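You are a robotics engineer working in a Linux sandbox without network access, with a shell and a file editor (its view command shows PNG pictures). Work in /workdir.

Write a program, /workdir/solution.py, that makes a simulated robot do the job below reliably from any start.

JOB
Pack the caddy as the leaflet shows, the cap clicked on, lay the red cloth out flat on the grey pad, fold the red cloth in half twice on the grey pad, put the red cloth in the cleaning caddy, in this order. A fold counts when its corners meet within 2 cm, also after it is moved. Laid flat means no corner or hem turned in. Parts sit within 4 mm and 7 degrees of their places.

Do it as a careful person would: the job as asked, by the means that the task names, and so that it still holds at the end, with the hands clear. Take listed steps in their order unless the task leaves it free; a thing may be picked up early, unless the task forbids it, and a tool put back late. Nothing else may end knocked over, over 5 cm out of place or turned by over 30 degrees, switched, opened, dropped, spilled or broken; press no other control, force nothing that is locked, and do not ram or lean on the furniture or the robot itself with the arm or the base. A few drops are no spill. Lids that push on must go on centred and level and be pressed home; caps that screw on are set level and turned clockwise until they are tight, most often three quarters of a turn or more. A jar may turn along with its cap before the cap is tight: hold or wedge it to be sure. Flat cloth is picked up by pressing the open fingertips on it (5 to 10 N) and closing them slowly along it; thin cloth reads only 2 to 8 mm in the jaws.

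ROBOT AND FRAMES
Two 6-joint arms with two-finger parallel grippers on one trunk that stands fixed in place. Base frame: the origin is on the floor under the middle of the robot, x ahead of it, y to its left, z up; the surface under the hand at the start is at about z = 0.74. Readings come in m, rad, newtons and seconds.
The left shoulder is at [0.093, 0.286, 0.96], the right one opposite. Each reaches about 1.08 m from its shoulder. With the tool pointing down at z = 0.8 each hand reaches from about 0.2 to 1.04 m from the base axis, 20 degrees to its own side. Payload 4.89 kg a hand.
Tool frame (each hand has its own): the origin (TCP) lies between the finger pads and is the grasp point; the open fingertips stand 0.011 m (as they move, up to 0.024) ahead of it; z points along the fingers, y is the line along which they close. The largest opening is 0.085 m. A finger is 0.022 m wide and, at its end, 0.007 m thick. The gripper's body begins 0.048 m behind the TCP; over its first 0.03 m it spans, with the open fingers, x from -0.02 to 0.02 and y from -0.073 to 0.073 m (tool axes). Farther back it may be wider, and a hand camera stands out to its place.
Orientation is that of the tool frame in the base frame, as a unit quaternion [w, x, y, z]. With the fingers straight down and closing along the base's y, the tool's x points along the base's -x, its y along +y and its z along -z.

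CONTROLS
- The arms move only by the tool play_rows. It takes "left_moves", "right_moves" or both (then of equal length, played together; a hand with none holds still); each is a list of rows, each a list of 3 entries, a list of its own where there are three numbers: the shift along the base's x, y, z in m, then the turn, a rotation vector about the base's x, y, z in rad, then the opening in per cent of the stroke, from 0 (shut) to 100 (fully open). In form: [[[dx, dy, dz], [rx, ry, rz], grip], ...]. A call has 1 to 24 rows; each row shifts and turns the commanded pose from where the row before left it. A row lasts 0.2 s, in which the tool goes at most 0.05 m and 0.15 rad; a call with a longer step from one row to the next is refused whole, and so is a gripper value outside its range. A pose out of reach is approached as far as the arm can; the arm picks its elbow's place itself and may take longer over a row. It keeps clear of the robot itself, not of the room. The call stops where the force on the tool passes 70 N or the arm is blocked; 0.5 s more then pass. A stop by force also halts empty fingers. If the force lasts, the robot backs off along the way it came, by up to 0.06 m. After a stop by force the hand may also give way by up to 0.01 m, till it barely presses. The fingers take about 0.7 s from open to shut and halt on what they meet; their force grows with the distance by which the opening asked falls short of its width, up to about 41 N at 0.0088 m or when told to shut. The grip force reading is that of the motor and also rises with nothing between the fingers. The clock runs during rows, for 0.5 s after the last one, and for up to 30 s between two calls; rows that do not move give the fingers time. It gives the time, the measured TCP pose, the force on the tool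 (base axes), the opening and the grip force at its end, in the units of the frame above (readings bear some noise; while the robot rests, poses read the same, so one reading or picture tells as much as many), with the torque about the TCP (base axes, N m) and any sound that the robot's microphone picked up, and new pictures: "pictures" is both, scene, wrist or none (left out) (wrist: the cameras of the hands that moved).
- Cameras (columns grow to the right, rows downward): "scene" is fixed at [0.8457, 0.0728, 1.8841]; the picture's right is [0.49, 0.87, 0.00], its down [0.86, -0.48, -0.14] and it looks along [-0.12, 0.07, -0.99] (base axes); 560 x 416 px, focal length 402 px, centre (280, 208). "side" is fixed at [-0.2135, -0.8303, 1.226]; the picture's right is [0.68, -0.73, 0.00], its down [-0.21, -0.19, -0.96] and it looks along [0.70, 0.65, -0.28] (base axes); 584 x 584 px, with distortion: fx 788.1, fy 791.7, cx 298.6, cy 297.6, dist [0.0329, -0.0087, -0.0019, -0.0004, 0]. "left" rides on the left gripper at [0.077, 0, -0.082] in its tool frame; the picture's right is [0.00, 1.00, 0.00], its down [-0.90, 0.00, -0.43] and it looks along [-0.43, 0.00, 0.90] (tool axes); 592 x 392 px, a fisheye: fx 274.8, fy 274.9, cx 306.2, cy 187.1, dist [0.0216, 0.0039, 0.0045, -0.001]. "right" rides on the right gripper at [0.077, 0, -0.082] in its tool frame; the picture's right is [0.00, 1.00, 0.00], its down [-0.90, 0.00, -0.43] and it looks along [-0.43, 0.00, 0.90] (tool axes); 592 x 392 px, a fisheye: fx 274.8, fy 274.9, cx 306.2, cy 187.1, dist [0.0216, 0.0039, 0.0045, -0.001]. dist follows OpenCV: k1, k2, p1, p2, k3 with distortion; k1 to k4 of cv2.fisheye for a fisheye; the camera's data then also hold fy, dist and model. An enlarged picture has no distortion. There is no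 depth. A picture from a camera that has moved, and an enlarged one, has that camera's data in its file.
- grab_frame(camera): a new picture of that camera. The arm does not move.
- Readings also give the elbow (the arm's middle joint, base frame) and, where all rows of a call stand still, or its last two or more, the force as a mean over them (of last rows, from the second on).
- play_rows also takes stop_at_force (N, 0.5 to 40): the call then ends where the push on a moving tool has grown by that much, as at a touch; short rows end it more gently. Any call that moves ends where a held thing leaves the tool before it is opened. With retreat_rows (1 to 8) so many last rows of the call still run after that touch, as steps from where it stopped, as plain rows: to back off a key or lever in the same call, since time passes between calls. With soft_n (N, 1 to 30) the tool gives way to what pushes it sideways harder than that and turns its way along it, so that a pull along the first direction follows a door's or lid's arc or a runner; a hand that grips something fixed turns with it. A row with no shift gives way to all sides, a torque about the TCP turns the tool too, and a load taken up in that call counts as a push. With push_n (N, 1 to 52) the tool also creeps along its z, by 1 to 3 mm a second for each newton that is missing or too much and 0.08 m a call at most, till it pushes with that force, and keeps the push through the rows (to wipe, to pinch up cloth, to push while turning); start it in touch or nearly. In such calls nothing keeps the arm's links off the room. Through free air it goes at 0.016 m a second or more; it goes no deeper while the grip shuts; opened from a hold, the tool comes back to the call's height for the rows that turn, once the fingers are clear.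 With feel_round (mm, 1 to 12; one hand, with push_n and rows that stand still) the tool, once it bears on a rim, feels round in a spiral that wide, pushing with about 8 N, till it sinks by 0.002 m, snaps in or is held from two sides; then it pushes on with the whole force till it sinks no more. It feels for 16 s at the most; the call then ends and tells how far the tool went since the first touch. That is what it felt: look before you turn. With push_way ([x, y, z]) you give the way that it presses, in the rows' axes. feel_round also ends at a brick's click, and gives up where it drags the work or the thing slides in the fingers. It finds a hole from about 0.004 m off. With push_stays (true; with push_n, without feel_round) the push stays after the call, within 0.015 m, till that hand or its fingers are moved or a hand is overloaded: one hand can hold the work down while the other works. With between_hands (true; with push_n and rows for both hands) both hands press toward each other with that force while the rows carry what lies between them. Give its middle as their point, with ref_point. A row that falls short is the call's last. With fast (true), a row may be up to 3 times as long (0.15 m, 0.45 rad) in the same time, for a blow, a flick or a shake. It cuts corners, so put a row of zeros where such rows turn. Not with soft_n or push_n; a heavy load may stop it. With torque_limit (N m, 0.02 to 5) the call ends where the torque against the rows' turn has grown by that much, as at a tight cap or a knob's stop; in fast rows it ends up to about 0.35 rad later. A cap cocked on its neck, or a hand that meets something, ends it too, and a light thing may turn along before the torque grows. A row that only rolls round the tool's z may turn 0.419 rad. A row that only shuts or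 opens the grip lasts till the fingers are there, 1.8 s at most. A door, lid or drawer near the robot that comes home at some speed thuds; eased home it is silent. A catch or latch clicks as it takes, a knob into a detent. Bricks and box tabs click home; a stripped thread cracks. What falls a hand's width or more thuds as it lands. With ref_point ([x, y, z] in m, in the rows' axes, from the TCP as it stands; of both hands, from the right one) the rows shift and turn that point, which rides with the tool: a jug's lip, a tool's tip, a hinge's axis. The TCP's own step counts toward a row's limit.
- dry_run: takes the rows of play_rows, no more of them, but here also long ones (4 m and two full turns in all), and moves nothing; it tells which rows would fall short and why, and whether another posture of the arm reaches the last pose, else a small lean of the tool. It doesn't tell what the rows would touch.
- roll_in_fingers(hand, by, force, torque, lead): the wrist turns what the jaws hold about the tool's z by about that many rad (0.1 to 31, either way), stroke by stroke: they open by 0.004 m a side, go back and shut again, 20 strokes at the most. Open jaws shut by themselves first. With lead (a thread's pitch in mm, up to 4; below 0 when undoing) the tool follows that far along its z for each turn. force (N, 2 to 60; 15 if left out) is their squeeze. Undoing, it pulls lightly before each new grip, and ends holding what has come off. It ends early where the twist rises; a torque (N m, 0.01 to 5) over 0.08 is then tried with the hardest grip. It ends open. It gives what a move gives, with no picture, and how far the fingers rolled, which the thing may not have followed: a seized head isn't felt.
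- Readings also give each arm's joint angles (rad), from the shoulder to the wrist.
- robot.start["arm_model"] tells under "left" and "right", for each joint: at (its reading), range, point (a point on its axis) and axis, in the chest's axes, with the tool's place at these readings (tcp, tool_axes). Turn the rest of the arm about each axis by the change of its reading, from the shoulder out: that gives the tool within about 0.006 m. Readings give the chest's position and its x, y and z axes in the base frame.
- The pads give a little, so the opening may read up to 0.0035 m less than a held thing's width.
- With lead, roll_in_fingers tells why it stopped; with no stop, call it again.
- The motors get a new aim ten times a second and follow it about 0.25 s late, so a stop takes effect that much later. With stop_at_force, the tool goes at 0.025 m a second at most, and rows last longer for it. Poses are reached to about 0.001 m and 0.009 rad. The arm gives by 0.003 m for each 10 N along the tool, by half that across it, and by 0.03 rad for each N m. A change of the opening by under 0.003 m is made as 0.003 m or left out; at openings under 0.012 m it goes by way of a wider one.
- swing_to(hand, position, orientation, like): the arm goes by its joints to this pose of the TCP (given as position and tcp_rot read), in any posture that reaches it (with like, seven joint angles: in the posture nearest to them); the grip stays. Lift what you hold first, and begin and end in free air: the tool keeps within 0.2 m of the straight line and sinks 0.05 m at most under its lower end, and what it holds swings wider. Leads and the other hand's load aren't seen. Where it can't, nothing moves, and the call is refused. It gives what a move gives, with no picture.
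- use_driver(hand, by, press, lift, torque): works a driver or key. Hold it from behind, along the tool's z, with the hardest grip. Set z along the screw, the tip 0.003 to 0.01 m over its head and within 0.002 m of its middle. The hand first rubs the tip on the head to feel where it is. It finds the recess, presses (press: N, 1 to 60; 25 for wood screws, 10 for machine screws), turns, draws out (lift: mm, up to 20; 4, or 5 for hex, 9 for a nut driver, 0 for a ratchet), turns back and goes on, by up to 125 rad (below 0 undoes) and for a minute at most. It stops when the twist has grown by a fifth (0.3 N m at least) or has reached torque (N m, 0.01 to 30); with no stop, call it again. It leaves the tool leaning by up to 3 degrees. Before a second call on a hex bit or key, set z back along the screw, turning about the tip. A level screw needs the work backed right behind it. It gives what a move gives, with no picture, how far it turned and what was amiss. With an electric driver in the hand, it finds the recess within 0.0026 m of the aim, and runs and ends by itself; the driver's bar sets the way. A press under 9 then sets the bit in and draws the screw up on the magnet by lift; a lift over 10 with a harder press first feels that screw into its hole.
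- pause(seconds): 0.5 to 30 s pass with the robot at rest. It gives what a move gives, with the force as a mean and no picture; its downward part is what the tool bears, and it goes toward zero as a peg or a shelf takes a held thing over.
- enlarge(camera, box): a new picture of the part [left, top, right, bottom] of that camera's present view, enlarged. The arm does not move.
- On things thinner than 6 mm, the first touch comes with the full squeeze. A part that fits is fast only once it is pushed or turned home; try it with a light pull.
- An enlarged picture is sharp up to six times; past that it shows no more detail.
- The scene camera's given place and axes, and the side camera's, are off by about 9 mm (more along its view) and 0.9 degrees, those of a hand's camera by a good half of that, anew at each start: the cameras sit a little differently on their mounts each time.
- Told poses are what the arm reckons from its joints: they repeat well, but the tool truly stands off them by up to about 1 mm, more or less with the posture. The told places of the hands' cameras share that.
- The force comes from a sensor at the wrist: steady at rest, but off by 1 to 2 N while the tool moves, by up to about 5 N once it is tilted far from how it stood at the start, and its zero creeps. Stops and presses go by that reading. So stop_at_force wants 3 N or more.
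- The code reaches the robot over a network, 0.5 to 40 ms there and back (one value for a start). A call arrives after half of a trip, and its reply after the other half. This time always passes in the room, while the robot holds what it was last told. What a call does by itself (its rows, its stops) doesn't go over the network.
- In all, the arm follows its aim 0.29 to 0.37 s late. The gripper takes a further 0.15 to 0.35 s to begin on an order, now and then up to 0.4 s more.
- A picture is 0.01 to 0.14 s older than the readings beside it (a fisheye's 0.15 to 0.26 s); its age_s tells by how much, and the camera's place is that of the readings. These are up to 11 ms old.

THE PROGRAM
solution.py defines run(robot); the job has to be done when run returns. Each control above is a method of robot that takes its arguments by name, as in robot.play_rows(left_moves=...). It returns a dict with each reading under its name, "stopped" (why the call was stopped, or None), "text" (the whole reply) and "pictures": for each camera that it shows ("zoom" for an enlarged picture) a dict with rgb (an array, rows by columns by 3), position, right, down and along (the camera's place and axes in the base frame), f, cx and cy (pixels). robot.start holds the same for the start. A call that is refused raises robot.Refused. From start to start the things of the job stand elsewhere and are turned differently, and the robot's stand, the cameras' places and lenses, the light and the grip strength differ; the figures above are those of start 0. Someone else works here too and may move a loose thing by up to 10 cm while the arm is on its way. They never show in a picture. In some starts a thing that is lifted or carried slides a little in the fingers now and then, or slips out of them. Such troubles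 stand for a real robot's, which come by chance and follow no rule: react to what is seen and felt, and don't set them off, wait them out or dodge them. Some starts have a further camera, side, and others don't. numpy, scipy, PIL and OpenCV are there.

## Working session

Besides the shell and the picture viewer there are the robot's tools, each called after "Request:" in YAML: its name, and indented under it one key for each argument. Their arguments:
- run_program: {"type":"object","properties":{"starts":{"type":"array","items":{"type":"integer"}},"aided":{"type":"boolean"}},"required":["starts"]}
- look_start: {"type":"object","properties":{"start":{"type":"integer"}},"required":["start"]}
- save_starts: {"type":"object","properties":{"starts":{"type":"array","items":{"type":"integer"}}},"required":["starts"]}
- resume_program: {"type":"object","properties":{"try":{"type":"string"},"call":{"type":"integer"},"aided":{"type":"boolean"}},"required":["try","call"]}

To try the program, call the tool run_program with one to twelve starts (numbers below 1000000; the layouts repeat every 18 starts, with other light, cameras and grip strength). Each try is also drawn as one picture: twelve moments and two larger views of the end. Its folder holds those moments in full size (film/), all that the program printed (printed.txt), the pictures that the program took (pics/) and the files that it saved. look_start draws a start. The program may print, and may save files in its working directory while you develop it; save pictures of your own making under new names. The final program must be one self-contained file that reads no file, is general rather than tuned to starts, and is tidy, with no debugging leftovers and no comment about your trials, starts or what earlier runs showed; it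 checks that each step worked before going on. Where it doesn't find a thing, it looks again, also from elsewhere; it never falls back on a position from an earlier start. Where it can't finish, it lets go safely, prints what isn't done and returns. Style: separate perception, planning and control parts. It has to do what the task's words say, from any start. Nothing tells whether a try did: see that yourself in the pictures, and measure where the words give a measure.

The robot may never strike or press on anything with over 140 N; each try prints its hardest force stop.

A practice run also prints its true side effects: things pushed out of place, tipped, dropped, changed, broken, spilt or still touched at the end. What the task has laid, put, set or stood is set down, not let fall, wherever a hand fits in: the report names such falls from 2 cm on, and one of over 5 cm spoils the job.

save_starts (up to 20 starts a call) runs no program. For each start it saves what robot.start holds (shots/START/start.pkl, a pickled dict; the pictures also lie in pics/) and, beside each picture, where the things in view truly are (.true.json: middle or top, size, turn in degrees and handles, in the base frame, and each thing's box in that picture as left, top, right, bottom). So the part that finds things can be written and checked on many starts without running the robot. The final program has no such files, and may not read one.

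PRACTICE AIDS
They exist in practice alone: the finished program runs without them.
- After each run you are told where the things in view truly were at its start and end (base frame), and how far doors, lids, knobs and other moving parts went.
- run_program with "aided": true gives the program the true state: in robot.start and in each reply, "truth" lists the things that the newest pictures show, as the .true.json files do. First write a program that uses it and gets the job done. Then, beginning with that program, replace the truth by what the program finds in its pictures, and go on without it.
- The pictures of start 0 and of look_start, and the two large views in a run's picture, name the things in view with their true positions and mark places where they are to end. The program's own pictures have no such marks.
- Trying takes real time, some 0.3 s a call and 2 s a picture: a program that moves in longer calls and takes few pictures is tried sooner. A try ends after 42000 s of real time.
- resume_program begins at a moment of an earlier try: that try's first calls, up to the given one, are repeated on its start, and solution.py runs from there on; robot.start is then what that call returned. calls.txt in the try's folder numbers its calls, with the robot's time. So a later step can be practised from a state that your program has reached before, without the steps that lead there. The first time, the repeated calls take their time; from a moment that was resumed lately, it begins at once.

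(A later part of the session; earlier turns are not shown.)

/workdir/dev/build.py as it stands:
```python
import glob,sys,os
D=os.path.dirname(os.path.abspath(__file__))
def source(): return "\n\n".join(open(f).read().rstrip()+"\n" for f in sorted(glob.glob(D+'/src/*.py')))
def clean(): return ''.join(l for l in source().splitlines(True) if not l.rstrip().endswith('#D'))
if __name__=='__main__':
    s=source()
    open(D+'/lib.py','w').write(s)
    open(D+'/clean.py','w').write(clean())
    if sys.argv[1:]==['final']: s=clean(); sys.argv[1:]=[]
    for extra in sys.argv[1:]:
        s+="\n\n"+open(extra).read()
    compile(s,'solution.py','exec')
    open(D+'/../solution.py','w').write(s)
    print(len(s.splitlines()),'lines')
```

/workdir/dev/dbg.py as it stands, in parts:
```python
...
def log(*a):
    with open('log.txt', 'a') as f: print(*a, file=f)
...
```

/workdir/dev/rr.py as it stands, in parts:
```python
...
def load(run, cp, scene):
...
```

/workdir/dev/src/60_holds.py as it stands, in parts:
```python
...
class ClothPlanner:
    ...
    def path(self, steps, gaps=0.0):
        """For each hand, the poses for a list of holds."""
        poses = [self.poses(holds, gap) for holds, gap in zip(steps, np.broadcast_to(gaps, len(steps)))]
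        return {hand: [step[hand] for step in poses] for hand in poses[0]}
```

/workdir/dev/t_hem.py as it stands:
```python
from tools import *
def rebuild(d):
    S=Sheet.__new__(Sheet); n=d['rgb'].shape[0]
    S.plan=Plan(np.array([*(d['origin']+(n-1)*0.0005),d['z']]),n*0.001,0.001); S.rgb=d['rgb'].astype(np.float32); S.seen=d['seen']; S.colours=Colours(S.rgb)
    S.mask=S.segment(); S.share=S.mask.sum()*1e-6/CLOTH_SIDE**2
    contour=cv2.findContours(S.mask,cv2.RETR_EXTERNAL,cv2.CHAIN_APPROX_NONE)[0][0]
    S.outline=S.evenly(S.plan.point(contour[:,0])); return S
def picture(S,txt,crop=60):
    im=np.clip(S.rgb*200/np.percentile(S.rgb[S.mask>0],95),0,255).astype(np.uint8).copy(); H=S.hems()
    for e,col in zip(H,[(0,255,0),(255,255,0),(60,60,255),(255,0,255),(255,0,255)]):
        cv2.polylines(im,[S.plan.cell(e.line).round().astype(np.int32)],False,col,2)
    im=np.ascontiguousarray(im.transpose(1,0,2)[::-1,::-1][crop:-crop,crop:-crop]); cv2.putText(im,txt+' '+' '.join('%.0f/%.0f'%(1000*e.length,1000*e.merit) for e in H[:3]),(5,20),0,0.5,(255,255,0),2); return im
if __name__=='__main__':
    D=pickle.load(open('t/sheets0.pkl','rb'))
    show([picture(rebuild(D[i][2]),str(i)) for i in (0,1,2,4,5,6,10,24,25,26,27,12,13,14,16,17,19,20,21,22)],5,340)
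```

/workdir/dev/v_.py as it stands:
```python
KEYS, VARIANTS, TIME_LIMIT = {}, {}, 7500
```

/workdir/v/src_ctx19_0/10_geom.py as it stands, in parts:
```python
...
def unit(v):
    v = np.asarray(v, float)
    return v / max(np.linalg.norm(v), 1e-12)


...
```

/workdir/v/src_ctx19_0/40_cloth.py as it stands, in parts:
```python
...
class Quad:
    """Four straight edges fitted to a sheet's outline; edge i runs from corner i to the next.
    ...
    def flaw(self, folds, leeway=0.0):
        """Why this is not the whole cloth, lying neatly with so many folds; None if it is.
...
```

```bash
cd /workdir/dev; grep -n "rebuild" t_cloth.py | head -3; cat > t2.py <<'E'
from tools import *
import t_cloth,re,os
rows=[]
for fn in sorted(glob.glob('/workdir/runs/04[7-9]_*/sheet*.pkl')+glob.glob('/workdir/runs/05*/sheet*.pkl')):
    d=pickle.load(open(fn,'rb')); tc=d['true']
    if len(tc)<4 or min(cdist(tc,tc)[0,2],cdist(tc,tc)[1,3])<0.36: continue
    S=t_cloth.rebuild(d)
    if S.share<0.96: continue
    try: q=Quad(S)
    except Exception as e: continue
    if q.flaw(0,0.014): continue
    eye=np.array(eval(re.search(r'\[.*\]',open(os.path.dirname(fn)+'/log.txt').readline()).group(0)))
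    k=cdist(q.corners[:,:2],tc[:,:2]).argmin(1); t=tc[k]
    for i in range(4):
        o=unit(q.outs[i]+q.outs[i-1]); ins=-(t[i]-q.corners[i])@o
        tan=(q.corners[i]-eye)@o/(eye[2]-0.744)
        if q.blunt[i]>0.005 or ins>0.007: rows.append((q.blunt[i]*1000+10*tan,'%s c%d blunt %.1f tan %.2f -> %.1f | ins %.0f z %.0f'%(fn[14:-4],i,1000*q.blunt[i],tan,q.blunt[i]*1000+10*tan,1000*ins,1000*(t[i,2]-0.744))))
for r in sorted(rows)[::-1]: print(r[1])
E
python3 build.py dbg.py v_.py; python3 t2.py | head -62
```

```text
19:  SH={i:rebuild(D[i][2]) for i in (0,2,4,10,1,14,22)}
3381 lines
048_start58/sheet26 c0 blunt 16.5 tan 0.16 -> 18.1 | ins 26 z 20
047_start43/sheet44 c0 blunt 12.1 tan 0.45 -> 16.6 | ins 18 z 1
047_start43/sheet42 c0 blunt 12.3 tan 0.41 -> 16.4 | ins 18 z 1
047_start43/sheet36 c3 blunt 14.6 tan 0.15 -> 16.1 | ins 17 z 12
047_start43/sheet45 c0 blunt 11.7 tan 0.41 -> 15.8 | ins 18 z 1
047_start43/sheet43 c0 blunt 11.4 tan 0.43 -> 15.7 | ins 18 z 1
047_start43/sheet37 c3 blunt 13.8 tan 0.18 -> 15.6 | ins 15 z 10
048_start62/sheet11 c0 blunt 8.0 tan 0.50 -> 12.9 | ins 20 z 28
047_start48/sheet20 c1 blunt 10.1 tan 0.24 -> 12.6 | ins 6 z 1
047_start42/sheet46 c3 blunt 12.3 tan -0.06 -> 11.7 | ins 17 z 1
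047_start42/sheet45 c3 blunt 12.2 tan -0.06 -> 11.6 | ins 17 z 1
048_start56/sheet29 c2 blunt 9.5 tan 0.19 -> 11.5 | ins 9 z 9
048_start56/sheet28 c2 blunt 9.3 tan 0.19 -> 11.3 | ins 10 z 9
047_start48/sheet40 c2 blunt 11.6 tan -0.06 -> 11.0 | ins 11 z 17
048_start58/sheet32 c0 blunt 9.2 tan 0.17 -> 10.9 | ins 14 z 19
047_start42/sheet44 c3 blunt 11.3 tan -0.06 -> 10.6 | ins 13 z 1
047_start47/sheet25 c0 blunt 5.5 tan 0.48 -> 10.4 | ins 2 z 1
048_start58/sheet33 c0 blunt 8.7 tan 0.16 -> 10.3 | ins 13 z 19
047_start48/sheet20 c0 blunt 5.7 tan 0.45 -> 10.2 | ins 6 z 2
048_start58/sheet38 c3 blunt 7.8 tan 0.21 -> 9.8 | ins 13 z 1
048_start56/sheet38 c2 blunt 7.6 tan 0.19 -> 9.6 | ins 7 z 7
048_start56/sheet37 c2 blunt 7.6 tan 0.19 -> 9.5 | ins 8 z 11
048_start56/sheet42 c2 blunt 7.6 tan 0.18 -> 9.5 | ins 7 z 9
047_start40/sheet45 c0 blunt 7.9 tan 0.16 -> 9.4 | ins 3 z 1
048_start57/sheet11 c1 blunt 6.0 tan 0.34 -> 9.4 | ins 7 z 2
047_start41/sheet20 c0 blunt 7.3 tan 0.21 -> 9.4 | ins 5 z 1
047_start48/sheet41 c2 blunt 9.8 tan -0.05 -> 9.3 | ins 8 z 17
047_start48/sheet28 c3 blunt 7.5 tan 0.15 -> 9.0 | ins 8 z 1
048_start56/sheet28 c1 blunt 4.2 tan 0.48 -> 9.0 | ins 9 z 12
047_start48/sheet32 c3 blunt 6.9 tan 0.15 -> 8.4 | ins 8 z 1
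047_start43/sheet11 c1 blunt 6.0 tan 0.24 -> 8.4 | ins 6 z 1
047_start48/sheet43 c2 blunt 9.0 tan -0.06 -> 8.4 | ins 7 z 17
047_start46/sheet36 c0 blunt 5.7 tan 0.27 -> 8.4 | ins 4 z 1
048_start58/sheet33 c2 blunt 6.1 tan 0.21 -> 8.2 | ins 3 z 1
047_start48/sheet28 c0 blunt 3.8 tan 0.44 -> 8.2 | ins 14 z 15
047_start48/sheet42 c1 blunt 5.7 tan 0.25 -> 8.2 | ins 4 z 1
048_start54/sheet26 c3 blunt 10.0 tan -0.18 -> 8.2 | ins 8 z 12
048_start54/sheet11 c2 blunt 7.2 tan 0.09 -> 8.1 | ins 8 z 11
048_start58/sheet26 c3 blunt 6.0 tan 0.21 -> 8.1 | ins 6 z 1
048_start58/sheet32 c2 blunt 5.9 tan 0.22 -> 8.0 | ins 3 z 1
047_start48/sheet32 c0 blunt 3.5 tan 0.44 -> 8.0 | ins 14 z 15
048_start58/sheet39 c1 blunt 5.8 tan 0.21 -> 7.9 | ins 6 z 12
047_start41/sheet20 c2 blunt 5.8 tan 0.20 -> 7.8 | ins 7 z 3
047_start48/sheet43 c1 blunt 5.2 tan 0.25 -> 7.8 | ins 4 z 1
047_start48/sheet41 c1 blunt 5.1 tan 0.25 -> 7.6 | ins 4 z 1
048_start56/sheet37 c0 blunt 5.4 tan 0.21 -> 7.5 | ins 3 z 1
048_start58/sheet26 c2 blunt 5.3 tan 0.22 -> 7.5 | ins 2 z 1
047_start40/sheet26 c3 blunt 5.9 tan 0.16 -> 7.4 | ins 5 z 1
048_start56/sheet29 c0 blunt 5.3 tan 0.20 -> 7.3 | ins 3 z 1
048_start56/sheet38 c0 blunt 5.3 tan 0.20 -> 7.3 | ins 4 z 1
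047_start48/sheet36 c2 blunt 7.9 tan -0.06 -> 7.3 | ins 7 z 1
047_start42/sheet45 c1 blunt 2.6 tan 0.45 -> 7.1 | ins 10 z 20
047_start42/sheet46 c1 blunt 2.6 tan 0.45 -> 7.1 | ins 10 z 20
047_start48/sheet24 c3 blunt 5.5 tan 0.15 -> 7.0 | ins 6 z 1
047_start42/sheet44 c1 blunt 2.4 tan 0.46 -> 7.0 | ins 10 z 20
048_start58/sheet38 c1 blunt 5.2 tan 0.17 -> 6.9 | ins 4 z 12
048_start59/sheet14 c2 blunt 6.9 tan 0.00 -> 6.9 | ins 5 z 2
047_start51/sheet18 c3 blunt 6.6 tan 0.01 -> 6.7 | ins 6 z 7
048_start54/sheet27 c2 blunt 5.5 tan 0.12 -> 6.7 | ins 5 z 2
047_start47/sheet17 c2 blunt 7.6 tan -0.10 -> 6.6 | ins 4 z 3
048_start54/sheet28 c3 blunt 8.4 tan -0.18 -> 6.6 | ins 6 z 10
048_start54/sheet26 c2 blunt 5.6 tan 0.10 -> 6.6 | ins 5 z 2
```

```bash
cd /workdir/dev; ls; wc -l src/*; ls ../runs | tail -20; ls ../v | tail -20
```

```text
b1.py
b2.py
b3.py
b_a.py
b_p.py
b_q.py
b_s.py
b_x1.py
b_y1.py
build.py
c1.py
clean.py
dbg.py
e1.py
e2.py
e3.py
e4.py
e5.py
e6.py
e7.py
e8.py
e9.py
ed.py
f1.py
f2.py
fake.py
fake2.py
fake_stow.py
fakebody.py
grid.py
lib.py
mk.py
mont.py
rr.py
see.sh
show.sh
src
t1.py
t2.py
t3.py
t4.py
t_bot.py
t_brush.py
t_cal.py
t_cloth.py
t_col.py
t_data.py
t_elbow.py
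t_end.py
t_felt.py
t_flat.py
t_folds.py
t_heap.py
t_heaps.py
t_held.py
t_hem.py
t_inhand.py
t_inhand2.py
t_lay.py
t_meas.py
t_parts.py
t_plan.py
t_prop.py
t_rake.py
t_sheet.py
tools.py
undef.py
v_.py
var.py
x_cloth.py
    31 src/00_head.py
   114 src/10_geom.py
   189 src/20_camera.py
   138 src/25_edges.py
   181 src/30_fixtures.py
   278 src/35_parts.py
   221 src/40_cloth.py
   124 src/50_kin.py
   127 src/55_room.py
   172 src/57_grasps.py
   484 src/60_holds.py
   150 src/70_ctl.py
   319 src/72_survey.py
   238 src/75_pack.py
   368 src/80_fold.py
    68 src/90_job.py
  3202 total
047_start42
047_start43
047_start44
047_start46
047_start47
047_start48
047_start51
047_start53
048_start54
048_start55
048_start56
048_start57
048_start58
048_start59
048_start61
048_start62
048_start64
048_start66
048_start68
048_start70
b14.png
b15.png
b6.png
c.png
c0.png
c1.png
m0.png
m1.png
m2.png
src_ctx11
src_ctx13
src_ctx15a
src_ctx16a
src_ctx17_0
src_ctx18_0
src_ctx19_0
src_ctx4
src_ctx5
src_ctx6
src_ctx8
```

```bash
cd /workdir/dev; cat src/80_fold.py
```

```text
# ======================================================================================
# Control: spreading, folding and stowing the cloth
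# ======================================================================================

PINCH_FORCE = 7.0
# Least openings of the shut jaws with two plies of cloth between them, as in a pinch, and with four.
TWO_PLIES, FOUR_PLIES = 0.0017, 0.0031


class Pincher:
    """Takes hold of cloth, carries it and lets it go."""

    def __init__(self, rig, room, survey):
        self.rig, self.room, self.survey = rig, room, survey
        self.planner = self.sheet = None

    def inspect(self):
        """Looks at the cloth and at what stands round it, with the hands out of the way."""
        self.sheet = self.survey.cloth()
        self.planner = ClothPlanner(self.rig.arms, self.room)
        inspected(self, self.sheet)  #D
        return self.sheet

    def holding(self, hand):
        return self.rig.asked[hand] == 0.0 and 0.0012 < self.rig.gap(hand) < 0.03

    def follow(self, steps, gaps=None, **options):
        """Takes the hands through a list of holds; returns the last."""
        path = self.planner.path(steps, 0.0 if gaps is None else gaps)
        self.rig.move(path, None if gaps is None else dict.fromkeys(path, gaps), **options)
        return steps[-1]

    def carry(self, steps, **options):
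        """The same with the cloth in the fingers."""
        holds = self.follow(steps, **options)
        if not all(map(self.holding, holds)):
            raise Trouble("the cloth has slipped from the fingers")
        return holds

    def press(self, hand, force):
        """Lowers the hand from just over the cloth till it pushes on it."""
        rig = self.rig
        idle = rig.force(hand)[2]
        for _ in range(3):
            rig.grip({hand: rig.asked[hand]}, rows=6, push_n=force, push_way=[0, 0, -1])
            if rig.force(hand)[2] - idle > 0.65 * force:
                break
        log("  press", hand, balance(rig, hand))  #D

    def pinch(self, holds):
        """Presses the open fingertips on the cloth, shuts them along it and lifts it a little."""
        rig, empty, lifted = self.rig, list(holds), {}
        for hand in sorted(holds, key=lambda h: -holds[h].p[0]):
            rig.travel(hand, holds[hand].opened().pose(PINCH_GAP).raised(PINCH_HOVER), PINCH_GAP)
        for gap in PINCH_GAP + np.array([0.0, 0.006, 0.012]):
            for hand in empty:
                pose = holds[hand].opened().pose(gap)
                if gap > PINCH_GAP:
                    rig.move({hand: pose.raised(PINCH_HOVER)}, {hand: gap}, step=0.01)
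                rig.move({hand: pose.raised(0.006)}, step=0.01, stop_at_force=5.0)
                self.press(hand, PINCH_FORCE)
            self.gather({hand: holds[hand] for hand in empty}, gap)
            lifted.update({h: holds[h].at(Hold.of(rig.pose(h)).p + 0.018 * UP) for h in empty})
            try:
                rig.move({h: lifted[h].pose() for h in empty}, step=0.005)
            except Stopped:
                rig.rest()
            pinched(rig, holds)  #D
            empty = [hand for hand in holds if rig.gap(hand) < TWO_PLIES]
            if not empty:
                return lifted
        raise Trouble("the fingers did not catch the cloth")

    def gather(self, holds, gap):
        """Shuts the pressed fingers slowly, rubbing a little; they rise as they grow longer."""
        rig, parts = self.rig, np.minimum(np.arange(1, 14) / 10, 1.0)
        gaps = np.where(gap * (1 - parts) > 0.012, gap * (1 - parts), 0.0)
        rise = finger_reach(0.0) - finger_reach(gap) - 0.0008
        rig.play({h: [rig.pose(h).shifted(t * (hold.draw * hold.line + rise * UP)
                                          + 0.0006 * (i % 2) * heading(hold.yaw)) for i, t in enumerate(parts)]
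                  for h, hold in holds.items()}, dict.fromkeys(holds, gaps))

    def lay_down(self, holds, end):
        """Lowers the pinched cloth to the end holds, or till a hand bears on it, and lets it go."""
        self.carry(course(holds, end, 3), stop_at_force=8.0)
        self.unpinch({h: hold.shifted(max(Hold.of(self.rig.pose(h)).p[2] - hold.p[2], 0.0) * UP)
                      for h, hold in end.items()})

    def unpinch(self, holds):
        """Opens the fingers on the cloth as they were shut, which smooths the pinch out, and lifts them."""
        for gap in np.arange(PINCH_GAP, 0.013, -0.008):
            opened = {h: hold.toward(hold.opened(), gap / PINCH_GAP) for h, hold in holds.items()}
            if self.planner.allows(opened, gap):
                break
        gaps = np.maximum(gap * np.minimum(np.arange(2, 10) / 7, 1.0), 0.012)
        self.follow([holds] + course(holds, opened, 7), gaps)
        self.withdraw(opened)

    def withdraw(self, holds):
        """Lifts the empty hands; the robot may take the end of their push for a loss, and stop."""
        gap = max(self.rig.asked[hand] for hand in holds)
        try:
            self.follow([shifted(holds, PINCH_HOVER * UP)], [gap])
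        except Stopped:
            self.follow([shifted(holds, PINCH_HOVER * UP)], [gap])

    def free_hands(self):
        """Frees the hands after trouble; cloth that hangs from one of them is laid on the pad."""
        rig, pad = self.rig, self.room.pad
        holder = next((hand for hand in HANDS if self.holding(hand)
                       and rig.pose(hand).p[2] > pad.p[2] + 0.07), None)
        for hand in HANDS:
            if hand != holder and not rig.parked(hand):
                rig.grip({hand: max(rig.gap(hand), 0.03)})
                clear = rig.arms[hand].drawn_in(backed_off(rig.pose(hand), 0.04))
                rig.move({hand: [clear, rig.arms[hand].drawn_in(clear.raised(0.03))]}, step=0.015)
                rig.park(hand)
        if holder:
            try:
                self.follow(self.planner.trailing({holder: Hold.of(rig.pose(holder))}))
            finally:
                self.unpinch({holder: Hold.of(rig.pose(holder))})


class Spreader(Pincher):
    """Lays the cloth flat on the pad."""

    def __init__(self, rig, room, survey):
        super().__init__(rig, room, survey)
        self.opener, self.strokes = Opener(), 0

    def lay_flat(self):
        """Works on the cloth till it lies flat on the pad; returns its Quad."""
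        for _ in self.rig.attempts(60):
            sheet = self.inspect()
            try:
                quad = Quad(sheet) if sheet.share > 0.9 else None
                if not self.improve(sheet, quad):
                    return quad
            except Trouble as trouble:
                log("TROUBLE", trouble)  #D
                print("Trying again, as %s." % trouble)
                self.free_hands()
        raise Hopeless("the cloth does not lie flat")

    def improve(self, sheet, quad):
        """Does what the cloth needs next; tells whether it needed anything."""
        pad = self.room.pad
        flat = quad and not quad.flaw(0)
        if (quad and self.strokes < 2 and not quad.flaw(0, 0.014)
                and (quad.blunt.max() > 0.0085 or not flat and quad.lacking.max() > 0.012)):
            self.strokes += 1
            self.smooth(quad, int(quad.lacking.argmax()))
        elif flat:
            if np.abs(pad.inverse().apply(quad.corners)[:, :2]).max() < Pad.SIDE / 2 - 0.002:
                return False
            self.slide(quad, int(np.argmax(quad.outs @ (pad.p - quad.middle))))
        elif not any(map(self.open_out, self.opener.grabs(sheet, quad))):
            raise Trouble("the hands cannot reach the cloth")
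        return True

    def smooth(self, quad, corner):
        """Unrolls a corner that is turned in, and presses it down."""
        (ironing, drawing), steps = self.planner.wringing(quad, corner)
        log("  SMOOTH", ironing, quad.corners[corner], quad.lacking)  #D
        holds = self.drag(steps, [drawing])
        shot(self.rig, "wrung", holds[ironing].p, 0.15)  #D
        self.press(ironing, PINCH_FORCE)
        self.withdraw(holds)

    def open_out(self, grab):
        """Lifts the cloth by a grab and lays it down again; tells whether the hands could reach it."""
        alone = len(grab.places) == 1
        carry = self.planner.hauling(grab) if alone else self.planner.spreading(grab)
        if carry is None:
            return False
        planned(self, carry)  #D
        holds, self.strokes = self.pinch(carry.start), 0
        if alone:
            *steps, end = self.planner.trailing(holds)
            self.opener.note(end, [])
            self.lay_down(self.carry(steps), end)
        else:
            span = self.stretch(carry, holds)
            self.opener.note(carry.end, [hand for hand in HANDS if self.rig.gap(hand) > FOUR_PLIES + 0.0004])
            self.lay_out(grab, carry, span)
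        return True

    def stretch(self, carry, holds):
        """Takes the pinched cloth aloft and draws it taut; returns how far apart the hands then are."""
        rig = self.rig
        span = min(np.linalg.norm(holds["left"].p - holds["right"].p) - 0.002, 0.26)
        holds = self.carry(course(holds, carry.aloft(spanned(carry.end, span)), 20, 0.5))
        if not 0.22 < span < 0.25:
            rig.rest()
            apart = course(holds, spanned(holds, 0.42), int((0.42 - span) / 0.005))
            self.carry([holds] + list(itertools.takewhile(self.planner.allows, apart)), stop_at_force=3.0)
            span = np.linalg.norm(Hold.of(rig.pose("left")).p - Hold.of(rig.pose("right")).p) - 0.003
        hung(rig, span)  #D
        return span

    def lay_out(self, grab, carry, span):
        """Trails the hanging cloth over the pad and lets it go: a bundle well inside, a sheet past the edge."""
        end = shifted(spanned(carry.end, span), max(span / 2 - 0.15, 0.0) * self.room.pad.R[:, 1])
        hang = 0.252 + min(grab.unseen / 3, 0.06)
        high, touching, trailing = carry.aloft(end), carry.aloft(end, hang), carry.hanging(end, 0.2, hang - 0.035)
        low = self.carry(course(high, touching, 4) + course(touching, trailing, 7)
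                         + course(trailing, shifted(end, 0.012 * UP), 13))
        hem = at_height(middle_of(low), middle_of(end)[2])
        sheet = self.survey.cloth_round(hem - 0.14 * carry.way, 0.4)
        log("  extent", [round(sheet.breadth(hem, -carry.way, d), 3) for d in (0.1, 0.2, 0.22)], grab.drape); sheet.share and inspected(self, sheet)  #D
        if grab.drape and sheet.breadth(hem, -carry.way, 0.205) > 0.24:
            self.unpinch(self.carry(course(low, self.planner.beyond_brink(end, 0.035), 7)))
            self.slide(Quad(self.inspect()), 0)
        elif not sheet.breadth(hem, -carry.way, 0.12):
            back = shifted(end, -0.08 * carry.way)
            self.lay_down(self.carry(course(low, shifted(back, 0.03 * UP), 6)), back)
        else:
            self.lay_down(low, end)

    def slide(self, quad, edge):
        """Draws the cloth by this edge to the pad's middle."""
        self.withdraw(self.drag(self.planner.sliding(quad, edge), HANDS))

    def drag(self, steps, pressing):
        """Takes the shut fingertips through the holds, with these hands pressed on the cloth."""
        rig, above = self.rig, shifted(steps[0], PINCH_HOVER * UP)
        for hand, pose in sorted(self.planner.poses(above).items(), key=lambda item: -item[1].p[0]):
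            rig.travel(hand, pose, 0.0)
        self.follow(course(above, {h: hold.shifted(0.005 * (h in pressing) * UP) for h, hold in steps[0].items()}, 4))
        for hand in pressing:
            self.press(hand, 4.0)
        depth = {h: (Hold.of(rig.pose(h)).p[2] - steps[0][h].p[2]) * UP for h in HANDS}
        return self.follow([{h: hold.shifted(depth[h]) for h, hold in holds.items()} for holds in steps + steps[-1:]])


class Folder(Spreader):
    """Folds the flat cloth and stows it, and looks at it after each step."""

    def fold_once(self, quad):
        """Folds the flat cloth in half; returns its Quad, and the hand and hold that keep an end of its spine."""
        keeper = HANDS[int(self.room.pad.p[1] < -0.02)]
        carry, free = self.planner.folding(quad, keeper), other_hand(keeper)
        if carry is None:
            raise Trouble("the hands cannot reach the cloth's middle line")
        planned(self, carry)  #D
        self.opener = Opener(favoured=-carry.way)
        carry.end = self.carry(self.planner.doubling(carry, self.pinch(carry.start)))
        shot(self.rig, "down", middle_of(carry.end) - 0.05 * carry.way)  #D
        self.slip_off(free, carry.end[free], 0.045 * carry.way - 0.003 * UP)
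        waiting = self.planner.clamping(free, carry.end[keeper].p, carry.way, SIDES[keeper])
        self.rig.travel(free, waiting.shifted(-CLAMP_RUN * carry.way).pose(), CLAMP_GAP)
        middle = at_height(middle_of(carry.end) - 0.06 * carry.way, self.room.pad.p[2] + 0.002)
        return self.checked(self.survey.cloth_round(middle, 0.4), 1), keeper, carry.end[keeper]

    def checked(self, sheet, folds):
        """The Quad of a sheet that should be neatly folded so many times."""
        sheet.share and inspected(self, sheet); log("FOLD", folds, corner_spread(self.rig)); checkpoint(self.rig, "fold%d" % folds)  #D
        if abs(sheet.share * 2 ** folds - 1) > 0.25:
            raise Trouble("the cloth is not folded in half")
        quad = Quad(sheet)
        if quad.flaw(folds):
            raise Trouble("the fold is not neat: " + quad.flaw(folds))
        return quad

    def slip_off(self, hand, hold, run):
        """Opens the fingers a little and draws them off the cloth's edge."""
        self.follow([{hand: hold}] * 3, [0.022] * 3)
        self.withdraw(self.follow(course({hand: hold}, {hand: hold.shifted(run)}, 6), [0.022] * 6))

    def clamp(self, hand, hold, least, aside=0.0):
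        """Shuts the level fingers on all plies of a hem that juts out over the table's edge.

        The lower finger draws back as it rises, so that it straightens a drooping ply.
        Coming in this far to the left, it then runs along the edge, and so lifts a corner that hangs down.
        """
        rig, shut, comb = self.rig, hold.pose(), aside * self.room.pad.R[:, 1]
        wide, way = shut.shifted(comb - 0.006 * UP), unit(at_height(shut.R[:, 2], 0.0))
        rig.travel(hand, wide.shifted(-CLAMP_RUN * way), CLAMP_GAP)
        rig.move({hand: wide}, step=0.012, stop_at_force=6.0)
        tipshot(rig, [hand], "open", 0.0, 0.12)  #D
        rows, stages = np.arange(1, 24), (0, 7, 10, 20, 23)
        shifts = np.array([comb - 0.006 * UP, comb - 0.008 * way, comb + 0.001 * UP, 0.004 * UP, np.zeros(3)])
        rig.play({hand: [shut.shifted([np.interp(row, stages, axis) for axis in shifts.T]) for row in rows]},
                 {hand: np.interp(rows, stages, (CLAMP_GAP, 0.024, 0.024, 0.024, 0.014))})
        tipshot(rig, [hand], "combed", 0.0, 0.12)  #D
        rig.grip({hand: 0.0})
        pinched(rig, [hand]); shot(rig, "clamp", hold.p, 0.2)  #D
        if rig.gap(hand) < least:
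            raise Trouble("the fingers did not catch all plies")
        return hold

    def fold_again(self, quad, keeper, spine):
        """Takes the jutting corners, and turns that end of the doubled cloth over onto the other."""
        planner, free, side = self.planner, other_hand(keeper), SIDES[keeper]
        near, far = quad.corners[[2, 3][::int(side)]]
        outward = unit(near - far)
        way = side * np.cross(outward, UP)
        corners = self.clamp(free, planner.clamping(free, near - 0.012 * outward, way, side), TWO_PLIES, -side * COMB)
        holds = {keeper: spine, free: corners}
        steps, lay = planner.turning_over(holds, keeper, (near + far) / 2, way), quad.sheet.end(far, -outward, way)
        self.carry(steps[:14])
        shot(self.rig, "mid", quad.middle + 0.05 * UP, 0.35)  #D
        sheet = self.survey.cloth_round(far + 0.07 * (way + outward), 0.26)
        sheet.share and inspected(self, sheet)  #D
        lies = sheet.end(far, -outward, way)
        log("  crept", lay.p, lies.p, np.degrees(bearing((lies @ lay.inverse()).R[:, 0])))  #D
        holds = self.carry(planner.steered(steps[14:], lies.shifted(LEAD @ [-way, outward]) @ lay.inverse()))
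        shot(self.rig, "over", middle_of(holds), 0.25)  #D
        self.opener = Opener(corner=lies.p)
        self.slip_off(keeper, holds[keeper], 0.03 * way + 0.012 * UP)
        self.slip_off(free, holds[free], -0.028 * way + 0.012 * UP)
        quad = self.checked(self.inspect(), 2)
        log("  corners off", np.linalg.norm((quad.corners - lies.p)[:, :2], axis=1).min())  #D
        if np.linalg.norm((quad.corners - lies.p)[:, :2], axis=1).min() > 0.017:
            raise Trouble("the upper corners lie past the lower ones")
        return quad

    def shove(self, hand, steps):
        """Sets the open fingers on the pad behind the folded cloth, and takes them through the holds."""
        rig, pose = self.rig, steps[0][hand].pose(SHOVE_GAP)
        rig.travel(hand, pose.raised(PINCH_HOVER), SHOVE_GAP)
        rig.move({hand: pose.raised(0.004)}, step=0.012, stop_at_force=5.0)
        self.press(hand, 3.0)
        sunk = (rig.pose(hand).p[2] - pose.p[2] + 0.0005) * UP
        steps = [shifted(holds, sunk) for holds in steps]
        self.follow(steps + steps[-1:], [SHOVE_GAP] * (len(steps) + 1))
        shot(rig, "shoved", middle_of(steps[-1]) - 0.06 * self.room.pad.R[:, 0], 0.25)  #D
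        self.withdraw(self.follow([shifted(steps[-1], 0.008 * self.room.pad.R[:, 0] + 0.002 * UP)], [SHOVE_GAP]))

    def take_folded(self, quad, aside):
        """Brings the folded cloth's hems over the table's edge and clamps them, this far left of their middle."""
        depth = (quad.midpoint(0) - quad.midpoint(2)) @ quad.outs[0]

        def grip():
            return quad.midpoint(0) + aside * np.cross(UP, quad.outs[0]) - depth * quad.outs[0]

        way, dent = self.room.pad.R[:, 0], 0.004
        for _ in range(4):
            self.shove(*self.planner.shoving(quad, grip(), way, JUT + dent))
            quad = Quad(self.inspect())
            way, short = quad.outs[0], self.planner.inside(grip()) + JUT
            log("  jut", JUT - short, "skew", math.degrees(bearing(way)))  #D
            if short < 0.009:
                return self.clamp("right", self.planner.clamping("right", grip(), way, -1), FOUR_PLIES)
            dent = min(dent + short / 3, 0.01)
        raise Trouble("the folded cloth does not come to the table's edge")

    def stow(self, quad, open_side):
        """Lays the folded cloth in the caddy's tray; its corners lie to the left (1) or right (-1)."""
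        room, aside = self.room, open_side * OFF_MIDDLE
        hold = self.take_folded(quad, aside)
        self.opener = Opener()
        holds = self.carry(self.planner.ferrying(self.planner.stowing(hold, aside)))
        shot(self.rig, "ferry", self.rig.pose("right").p - 0.08 * UP)  #D
        self.survey.track_caddy(Box(Pose(holds["right"].p - 0.08 * UP), (0.2, 0.2, 0.18), is_round=True))
        self.planner = ClothPlanner(self.rig.arms, room)
        carry = self.planner.stowing(hold, aside)
        holds = self.carry(self.planner.bedding(carry, holds))
        shot(self.rig, "down", room.caddy.apply(Caddy.TRAY_MIDDLE))  #D
        self.slip_off("right", holds["right"], 0.018 * carry.way + 0.02 * UP)
        sheet = self.inspect()
        shot(self.rig, "stowed", room.caddy.apply(Caddy.TRAY_MIDDLE))  #D
        log("STOWED", corner_spread(self.rig)); checkpoint(self.rig, "stowed")  #D
        if np.abs(room.caddy.inverse().apply(sheet.outline) - Caddy.TRAY_MIDDLE)[:, :2].max() > 0.118:
            raise Trouble("the cloth does not lie inside the tray")
        if not 0.2 < sheet.share < 0.3 or Quad(sheet).blunt.max() > 0.024:
            raise Trouble("the cloth has come out of its folds")
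```

```bash
cd /workdir/dev; cat src/40_cloth.py; cat src/90_job.py; cat t2.py
```

```text
# ======================================================================================
# Perception: the cloth
# ======================================================================================

CLOTH_SIDE = 0.296
# With no, one and two folds: the limits of the sides along and across the first fold, and of unevenness.
LIMITS = (((0.288, 0.308), (0.288, 0.308), 0.008),
          ((0.284, 0.307), (0.138, 0.156), 0.01),
          ((0.126, 0.163), (0.138, 0.163), 0.014))


def disc(radius):
    return cv2.getStructuringElement(cv2.MORPH_ELLIPSE, (2 * radius + 1,) * 2)


class Edge:
    """A stretch of the cloth's outline, with a point for each millimetre and the cloth on its left."""

    def __init__(self, line, merit=0.0):
        self.line, self.merit = line, merit
        self.length = Sheet.STEP * (len(line) - 1)

    def at(self, run):
        """The point this far along, and the way out of the cloth there."""
        index = int(np.clip(run / Sheet.STEP, 0, len(self.line) - 1))
        near = self.line[max(index - 22, 0):index + 23]
        return self.line[index], np.cross(unit(near[-1] - near[0]), UP)


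def straight_edge(points, origin, out):
    """The outward normal and the offset of the line through points that face about this way from the origin."""
    side = np.cross(UP, out)
    depth, across, weights = (points - origin) @ out, (points - origin) @ side, np.ones(len(points))
    if len(points) < 20:
        raise Trouble("an edge of the cloth is not to be seen")
    for scale in (0.008, 0.004, 0.002, 0.002):
        slope, offset = np.polyfit(across, depth, 1, w=weights)
        inside = offset + slope * across - depth
        weights = 1 / (1 + (inside / np.where(inside > 0, scale, 2 * scale)) ** 2)
    normal = unit(out - slope * side)
    return normal, normal @ (origin + offset * out)


def meeting(first, second, height):
    """Where two straight edges meet."""
    return at_height(np.linalg.solve([first[0][:2], second[0][:2]], [first[1], second[1]]), height)


class Sheet:
    """The cloth as one view shows it, laid onto a level plane; share is how much of it lies open."""

    STEP = 0.001

    def __init__(self, view, centre, size, table):
        self.plan = Plan(centre, size, self.STEP)
        self.rgb = cv2.GaussianBlur(self.plan.picture(view), (0, 0), 0.8)
        self.colours = Colours(self.rgb)
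        self.seen = self.plan.seen(view) & within(table, self.plan.points, -0.004)
        self.mask = self.segment()
        self.share = self.mask.sum() * (self.STEP / CLOTH_SIDE) ** 2
        self.outline = np.zeros((0, 3))
        if self.share:
            contour = cv2.findContours(self.mask, cv2.RETR_EXTERNAL, cv2.CHAIN_APPROX_NONE)[0][0]
            self.outline = self.evenly(self.plan.point(contour[:, 0]))

    def segment(self):
        """The checks that are red or pink, and the white ones among and beside them."""
        colours = self.colours
        pink = cv2.morphologyEx((colours.pink & self.seen).astype(np.uint8), cv2.MORPH_OPEN, disc(1))
        labels, count = ndimage.label(cv2.morphologyEx(pink, cv2.MORPH_CLOSE, disc(10)))
        sizes = np.bincount(labels.ravel(), minlength=2)[1:]
        if sizes.max() * self.STEP ** 2 < 0.001:
            return np.zeros_like(pink)
        core = ndimage.binary_fill_holes(labels == 1 + sizes.argmax()).astype(np.uint8)
        weight = (core & pink).astype(np.float32)
        red = self.rgb[..., 0]
        usual = cv2.blur(red * weight, (61, 61)) / (cv2.blur(weight, (61, 61)) + 1e-6)
        white = ((red > 0.72 * usual) & (colours.redness > -0.1) & ~colours.wood & ~colours.yellow
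                 & (cv2.dilate(core, disc(22)) > 0) & self.seen)
        mask = cv2.morphologyEx((white | (weight > 0)).astype(np.uint8), cv2.MORPH_OPEN, disc(1))
        mask = cv2.morphologyEx(mask | cv2.erode(core, disc(5)), cv2.MORPH_CLOSE, disc(2))
        labels, _ = ndimage.label(mask)
        return ndimage.binary_fill_holes(
            labels == 1 + np.bincount(labels.ravel())[1:].argmax()).astype(np.uint8)

    def evenly(self, points):
        """A closed line, smoothed, counterclockwise and with a point for each millimetre."""
        points = ndimage.gaussian_filter1d(points, 1.2, axis=0, mode="wrap")
        if np.cross(points - points.mean(0), np.roll(points, -1, 0) - points)[:, 2].sum() < 0:
            points = points[::-1]
        points = np.vstack([points, points[:1]])
        run = np.append(0.0, np.cumsum(np.linalg.norm(np.diff(points, axis=0), axis=1)))
        return np.column_stack([np.interp(np.arange(0, run[-1], self.STEP), run, c) for c in points.T])

    def bends(self, reach=16):
        """By how much the outline turns left round each of its points."""
        line = self.outline
        ahead, behind = np.roll(line, -reach, 0) - line, line - np.roll(line, reach, 0)
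        return np.arctan2(np.cross(behind, ahead)[:, 2], (behind * ahead).sum(1))

    def alignment(self):
        """0 to 1 for each point of the outline: how well the checks run along it, as at a hem."""
        line = ndimage.gaussian_filter1d(self.outline, 6, axis=0, mode="wrap")
        inward = np.cross(UP, np.roll(line, -1, 0) - np.roll(line, 1, 0))
        inward /= np.linalg.norm(inward, axis=1, keepdims=True)
        cells = self.plan.cell(line[:, None] + np.arange(0.003, 0.0245, self.STEP)[:, None] * inward[:, None])
        strip = cv2.remap(self.colours.redness.astype(np.float32), *np.float32(cells.transpose(2, 0, 1)),
                          cv2.INTER_LINEAR)

        def along(values):
            return ndimage.uniform_filter1d(values, 43, axis=0, mode="wrap")

        base = along(strip).mean(1) ** 2
        stripes = along(strip).var(1) * np.maximum(along(strip.mean(1) ** 2) - base, 0.0)
        return 2 * np.sqrt(stripes) / (along((strip ** 2).mean(1)) - base + 1e-9)

    def hems(self):
        """Stretches of the outline that are hems rather than folds, the best first."""
        count, bends = len(self.outline), self.bends()
        peaks = (bends == ndimage.maximum_filter1d(bends, 21, mode="wrap")) & (bends > 0.55)
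        worth = np.clip(self.alignment() - 0.55, -0.2, 0.25) / 0.25
        worth[peaks & (bends > 1.15) | (bends < -1.0)] = -count
        line, peaks, hems = np.vstack([self.outline] * 3), np.flatnonzero(np.tile(peaks, 3)), []
        first, size = np.meshgrid(np.arange(count, 2 * count, 2), np.arange(60, min(300, count // 2), 2))
        early, late = line[first + 30] - line[first], line[first + size] - line[first + size - 30]
        least = 0.7 if self.share > 0.35 else 0.15
        straight = (early * late).sum(-1) > least * (early ** 2).sum(-1)
        while first.size:
            total = np.cumsum(np.tile(worth, 3))
            merits = np.where(straight, total[first + size] - total[first - 1], 0.0)
            if merits.max() < 25:
                break
            a, b = first.flat[merits.argmax()], (first + size).flat[merits.argmax()]
            worth[np.arange(a, b) % count] = -count
            a = min(peaks[(peaks > a - 36) & (peaks < a + 10)], key=lambda i: abs(i - a), default=a)
            b = min(peaks[(peaks < b + 36) & (peaks > b - 10)], key=lambda i: abs(i - b), default=b)
            hems.append(Edge(line[a:b + 1], self.STEP * merits.max()))
        return hems

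    def tips(self, shunned=None):
        """Where the outline juts out; first what looks like a corner and is far from the shunned point."""
        bends, aligned = self.bends(25), self.alignment()
        peaks = np.flatnonzero((bends == ndimage.maximum_filter1d(bends, 41, mode="wrap")) & (bends > 0.5))
        scores = np.minimum(bends, 1.6) + np.roll(aligned, 28) + np.roll(aligned, -28)
        if shunned is not None:
            scores += 10 * np.linalg.norm(self.outline - shunned, axis=1)
        return self.outline[peaks[np.argsort(-scores[peaks])]]

    def ends(self):
        """The two points of the outline that lie farthest apart."""
        points = self.outline[::3]
        return points[list(np.unravel_index(cdist(points, points).argmax(), (len(points),) * 2))]

    def at(self, layer, points):
        """What a layer of the plan holds at these points."""
        cells = np.clip(self.plan.cell(points).round().astype(int), 0, len(layer) - 1)
        return layer[cells[:, 1], cells[:, 0]]

    def in_view(self, points):
        """Which of the points are well away from the table's edge and from what hides the cloth."""
        return self.at(cv2.erode(self.seen.astype(np.uint8), disc(6)), points) > 0

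    def breadth(self, origin, out, beyond):
        """How broad the cloth is from this far on, going from the origin in the direction out."""
        line = self.outline[(self.outline - origin) @ out > beyond]
        return np.ptp(line @ np.cross(UP, out)) if len(line) else 0.0

    def end(self, corner, out, way):
        """The Pose of the doubled cloth's end that faces about out: at its corners, with x toward its spine."""
        line = self.outline[self.in_view(self.outline)]
        inward, onward = (corner - line) @ out, (line - corner) @ way
        end = straight_edge(line[(np.abs(inward) < 0.025) & (np.abs(onward - 0.075) < 0.055)], corner, out)
        hem = straight_edge(line[(np.abs(onward) < 0.025) & (np.abs(inward - 0.05) < 0.03)], corner, -way)
        return Pose(meeting(end, hem, corner[2]), turn(UP * (bearing(way) + bearing(end[0]) - bearing(out))))

    def depth(self, points):
        """How far inside the outline the points lie; below zero outside."""
        return (np.where(self.at(self.mask, points) > 0, 1.0, -1.0)
                * cdist(np.asarray(points)[:, :2], self.outline[:, :2]).min(1))


class Quad:
    """Four straight edges fitted to a sheet's outline; edge i runs from corner i to the next.

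    Edge 0 faces away from the robot. blunt tells how far each corner lies from the cloth,
    and lacking adds by how much an obtuse corner falls short of a square's.
    """

    def __init__(self, sheet):
        self.sheet, line, shown = sheet, sheet.outline, sheet.in_view(sheet.outline)
        middle, _, angle = cv2.minAreaRect((1000 * line[:, :2]).astype(np.float32))
        middle, edges = at_height(np.array(middle) / 1000, sheet.plan.z), []
        for quarter in range(4):
            out = heading(wrap(math.radians(angle), math.pi / 2) + quarter * math.pi / 2)
            depth, across = (line - middle) @ out, np.abs((line - middle) @ np.cross(UP, out))
            near = (depth > 0.6 * depth.max()) & (across < 0.85 * across.max())
            edges.append(straight_edge(line[near & shown if (near & shown).sum() > 40 else near], middle, out))
        self.outs, offsets = map(np.array, zip(*edges))
        self.corners = np.array([meeting(edges[i - 1], edges[i], middle[2]) for i in range(4)])
        self.middle = self.corners.mean(0)
        self.lengths = np.linalg.norm(np.roll(self.corners, -1, 0) - self.corners, axis=1)
        self.blunt = cdist(self.corners, line).min(1) * sheet.in_view(self.corners)
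        self.lacking = self.blunt + CLOTH_SIDE * np.maximum((self.outs * np.roll(self.outs, 1, 0)).sum(1), 0.0)
        self.rim, self.strays = line[shown], np.abs((offsets - line[shown] @ self.outs.T).min(1))
        self.ragged = self.strays.max(initial=0.0)  #D

    def midpoint(self, edge):
        return (self.corners[edge] + self.corners[(edge + 1) % 4]) / 2

    def flaw(self, folds, leeway=0.0):
        """Why this is not the whole cloth, lying neatly with so many folds; None if it is.

        The first fold lies at edge 0; while it is the only one, a hand holds it and it may be uneven.
        """
        along, across, ragged = LIMITS[folds]
        if not all(least - leeway < side < most for side, (least, most) in zip(self.lengths, (along, across) * 2)):
            return "its sides measure %s mm" % np.round(1000 * self.lengths).astype(int).tolist()
        points, misses = np.vstack([self.rim, self.corners]), np.append(self.strays, self.blunt - 0.003)
        if misses[(points - self.middle) @ self.outs[0] < (0.035 if folds == 1 else 1.0)].max() > ragged + leeway:
            return "its outline is ragged"
        return None
# ======================================================================================
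# The job
# ======================================================================================

class Job:
    """Takes the steps in their order, and keeps the list of what is still to do."""

    CLOTH_STEPS = ["lay the cloth flat", "fold it once", "fold it again", "put it in the caddy"]

    def __init__(self, robot):
        room = Room()
        self.rig = Rig(robot, room)
        self.survey = Survey(self.rig, room)
        self.packer = Packer(self.rig, room, self.survey)
        self.folder = Folder(self.rig, room, self.survey)
        self.to_do = ["pack the " + part.name for part in PARTS] + self.CLOTH_STEPS

    def work(self):
        self.survey.begin()
        checkpoint(self.rig, "begin")  #D
        for part in PARTS:
            self.survey.overview()
            self.packer.pack(part)
            self.to_do.pop(0)
            checkpoint(self.rig, part.name.split()[-1])  #D
        for attempt in self.rig.attempts(8):
            self.to_do = list(self.CLOTH_STEPS)
            try:
                if attempt:
                    self.folder.free_hands()
                return self.see_to_cloth()
            except Trouble as trouble:
                print("Starting afresh with the cloth, as %s." % trouble)
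                log("TROUBLE afresh", trouble)  #D
        raise Hopeless("the cloth does not come out right")

    def see_to_cloth(self):
        quad = self.folder.lay_flat()
        checkpoint(self.rig, "flat")  #D
        self.to_do.pop(0)
        quad, keeper, spine = self.folder.fold_once(quad)
        self.to_do.pop(0)
        quad = self.folder.fold_again(quad, keeper, spine)
        self.to_do.pop(0)
        self.folder.stow(quad, -SIDES[keeper])
        self.to_do.pop(0)

    def let_go(self):
        """Sets down what the hands hold and takes them clear, as far as that can be done."""
        worker = self.packer if len(self.to_do) > len(self.CLOTH_STEPS) else self.folder
        for step in (worker.free_hands, self.rig.park):
            try:
                step()
            except Trouble as trouble:
                print("While letting go: %s." % trouble)


def run(robot):
    debug_start(robot)  #D
    job = Job(robot)
    try:
        job.work()
    except (Trouble, Hopeless) as reason:
        log("GIVING UP", reason)  #D
        print("Giving up, as %s." % reason)
        job.let_go()
    except Exception: log(traceback.format_exc())  #D
    print("Not done: %s." % ", ".join(job.to_do) if job.to_do else "The job is done.")
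from tools import *
import t_cloth,re,os
rows=[]
for fn in sorted(glob.glob('/workdir/runs/04[7-9]_*/sheet*.pkl')+glob.glob('/workdir/runs/05*/sheet*.pkl')):
    d=pickle.load(open(fn,'rb')); tc=d['true']
    if len(tc)<4 or min(cdist(tc,tc)[0,2],cdist(tc,tc)[1,3])<0.36: continue
    S=t_cloth.rebuild(d)
    if S.share<0.96: continue
    try: q=Quad(S)
    except Exception as e: continue
    if q.flaw(0,0.014): continue
    eye=np.array(eval(re.search(r'\[.*\]',open(os.path.dirname(fn)+'/log.txt').readline()).group(0)))
    k=cdist(q.corners[:,:2],tc[:,:2]).argmin(1); t=tc[k]
    for i in range(4):
        o=unit(q.outs[i]+q.outs[i-1]); ins=-(t[i]-q.corners[i])@o
        tan=(q.corners[i]-eye)@o/(eye[2]-0.744)
        if q.blunt[i]>0.005 or ins>0.007: rows.append((q.blunt[i]*1000+10*tan,'%s c%d blunt %.1f tan %.2f -> %.1f | ins %.0f z %.0f'%(fn[14:-4],i,1000*q.blunt[i],tan,q.blunt[i]*1000+10*tan,1000*ins,1000*(t[i,2]-0.744))))
for r in sorted(rows)[::-1]: print(r[1])
```

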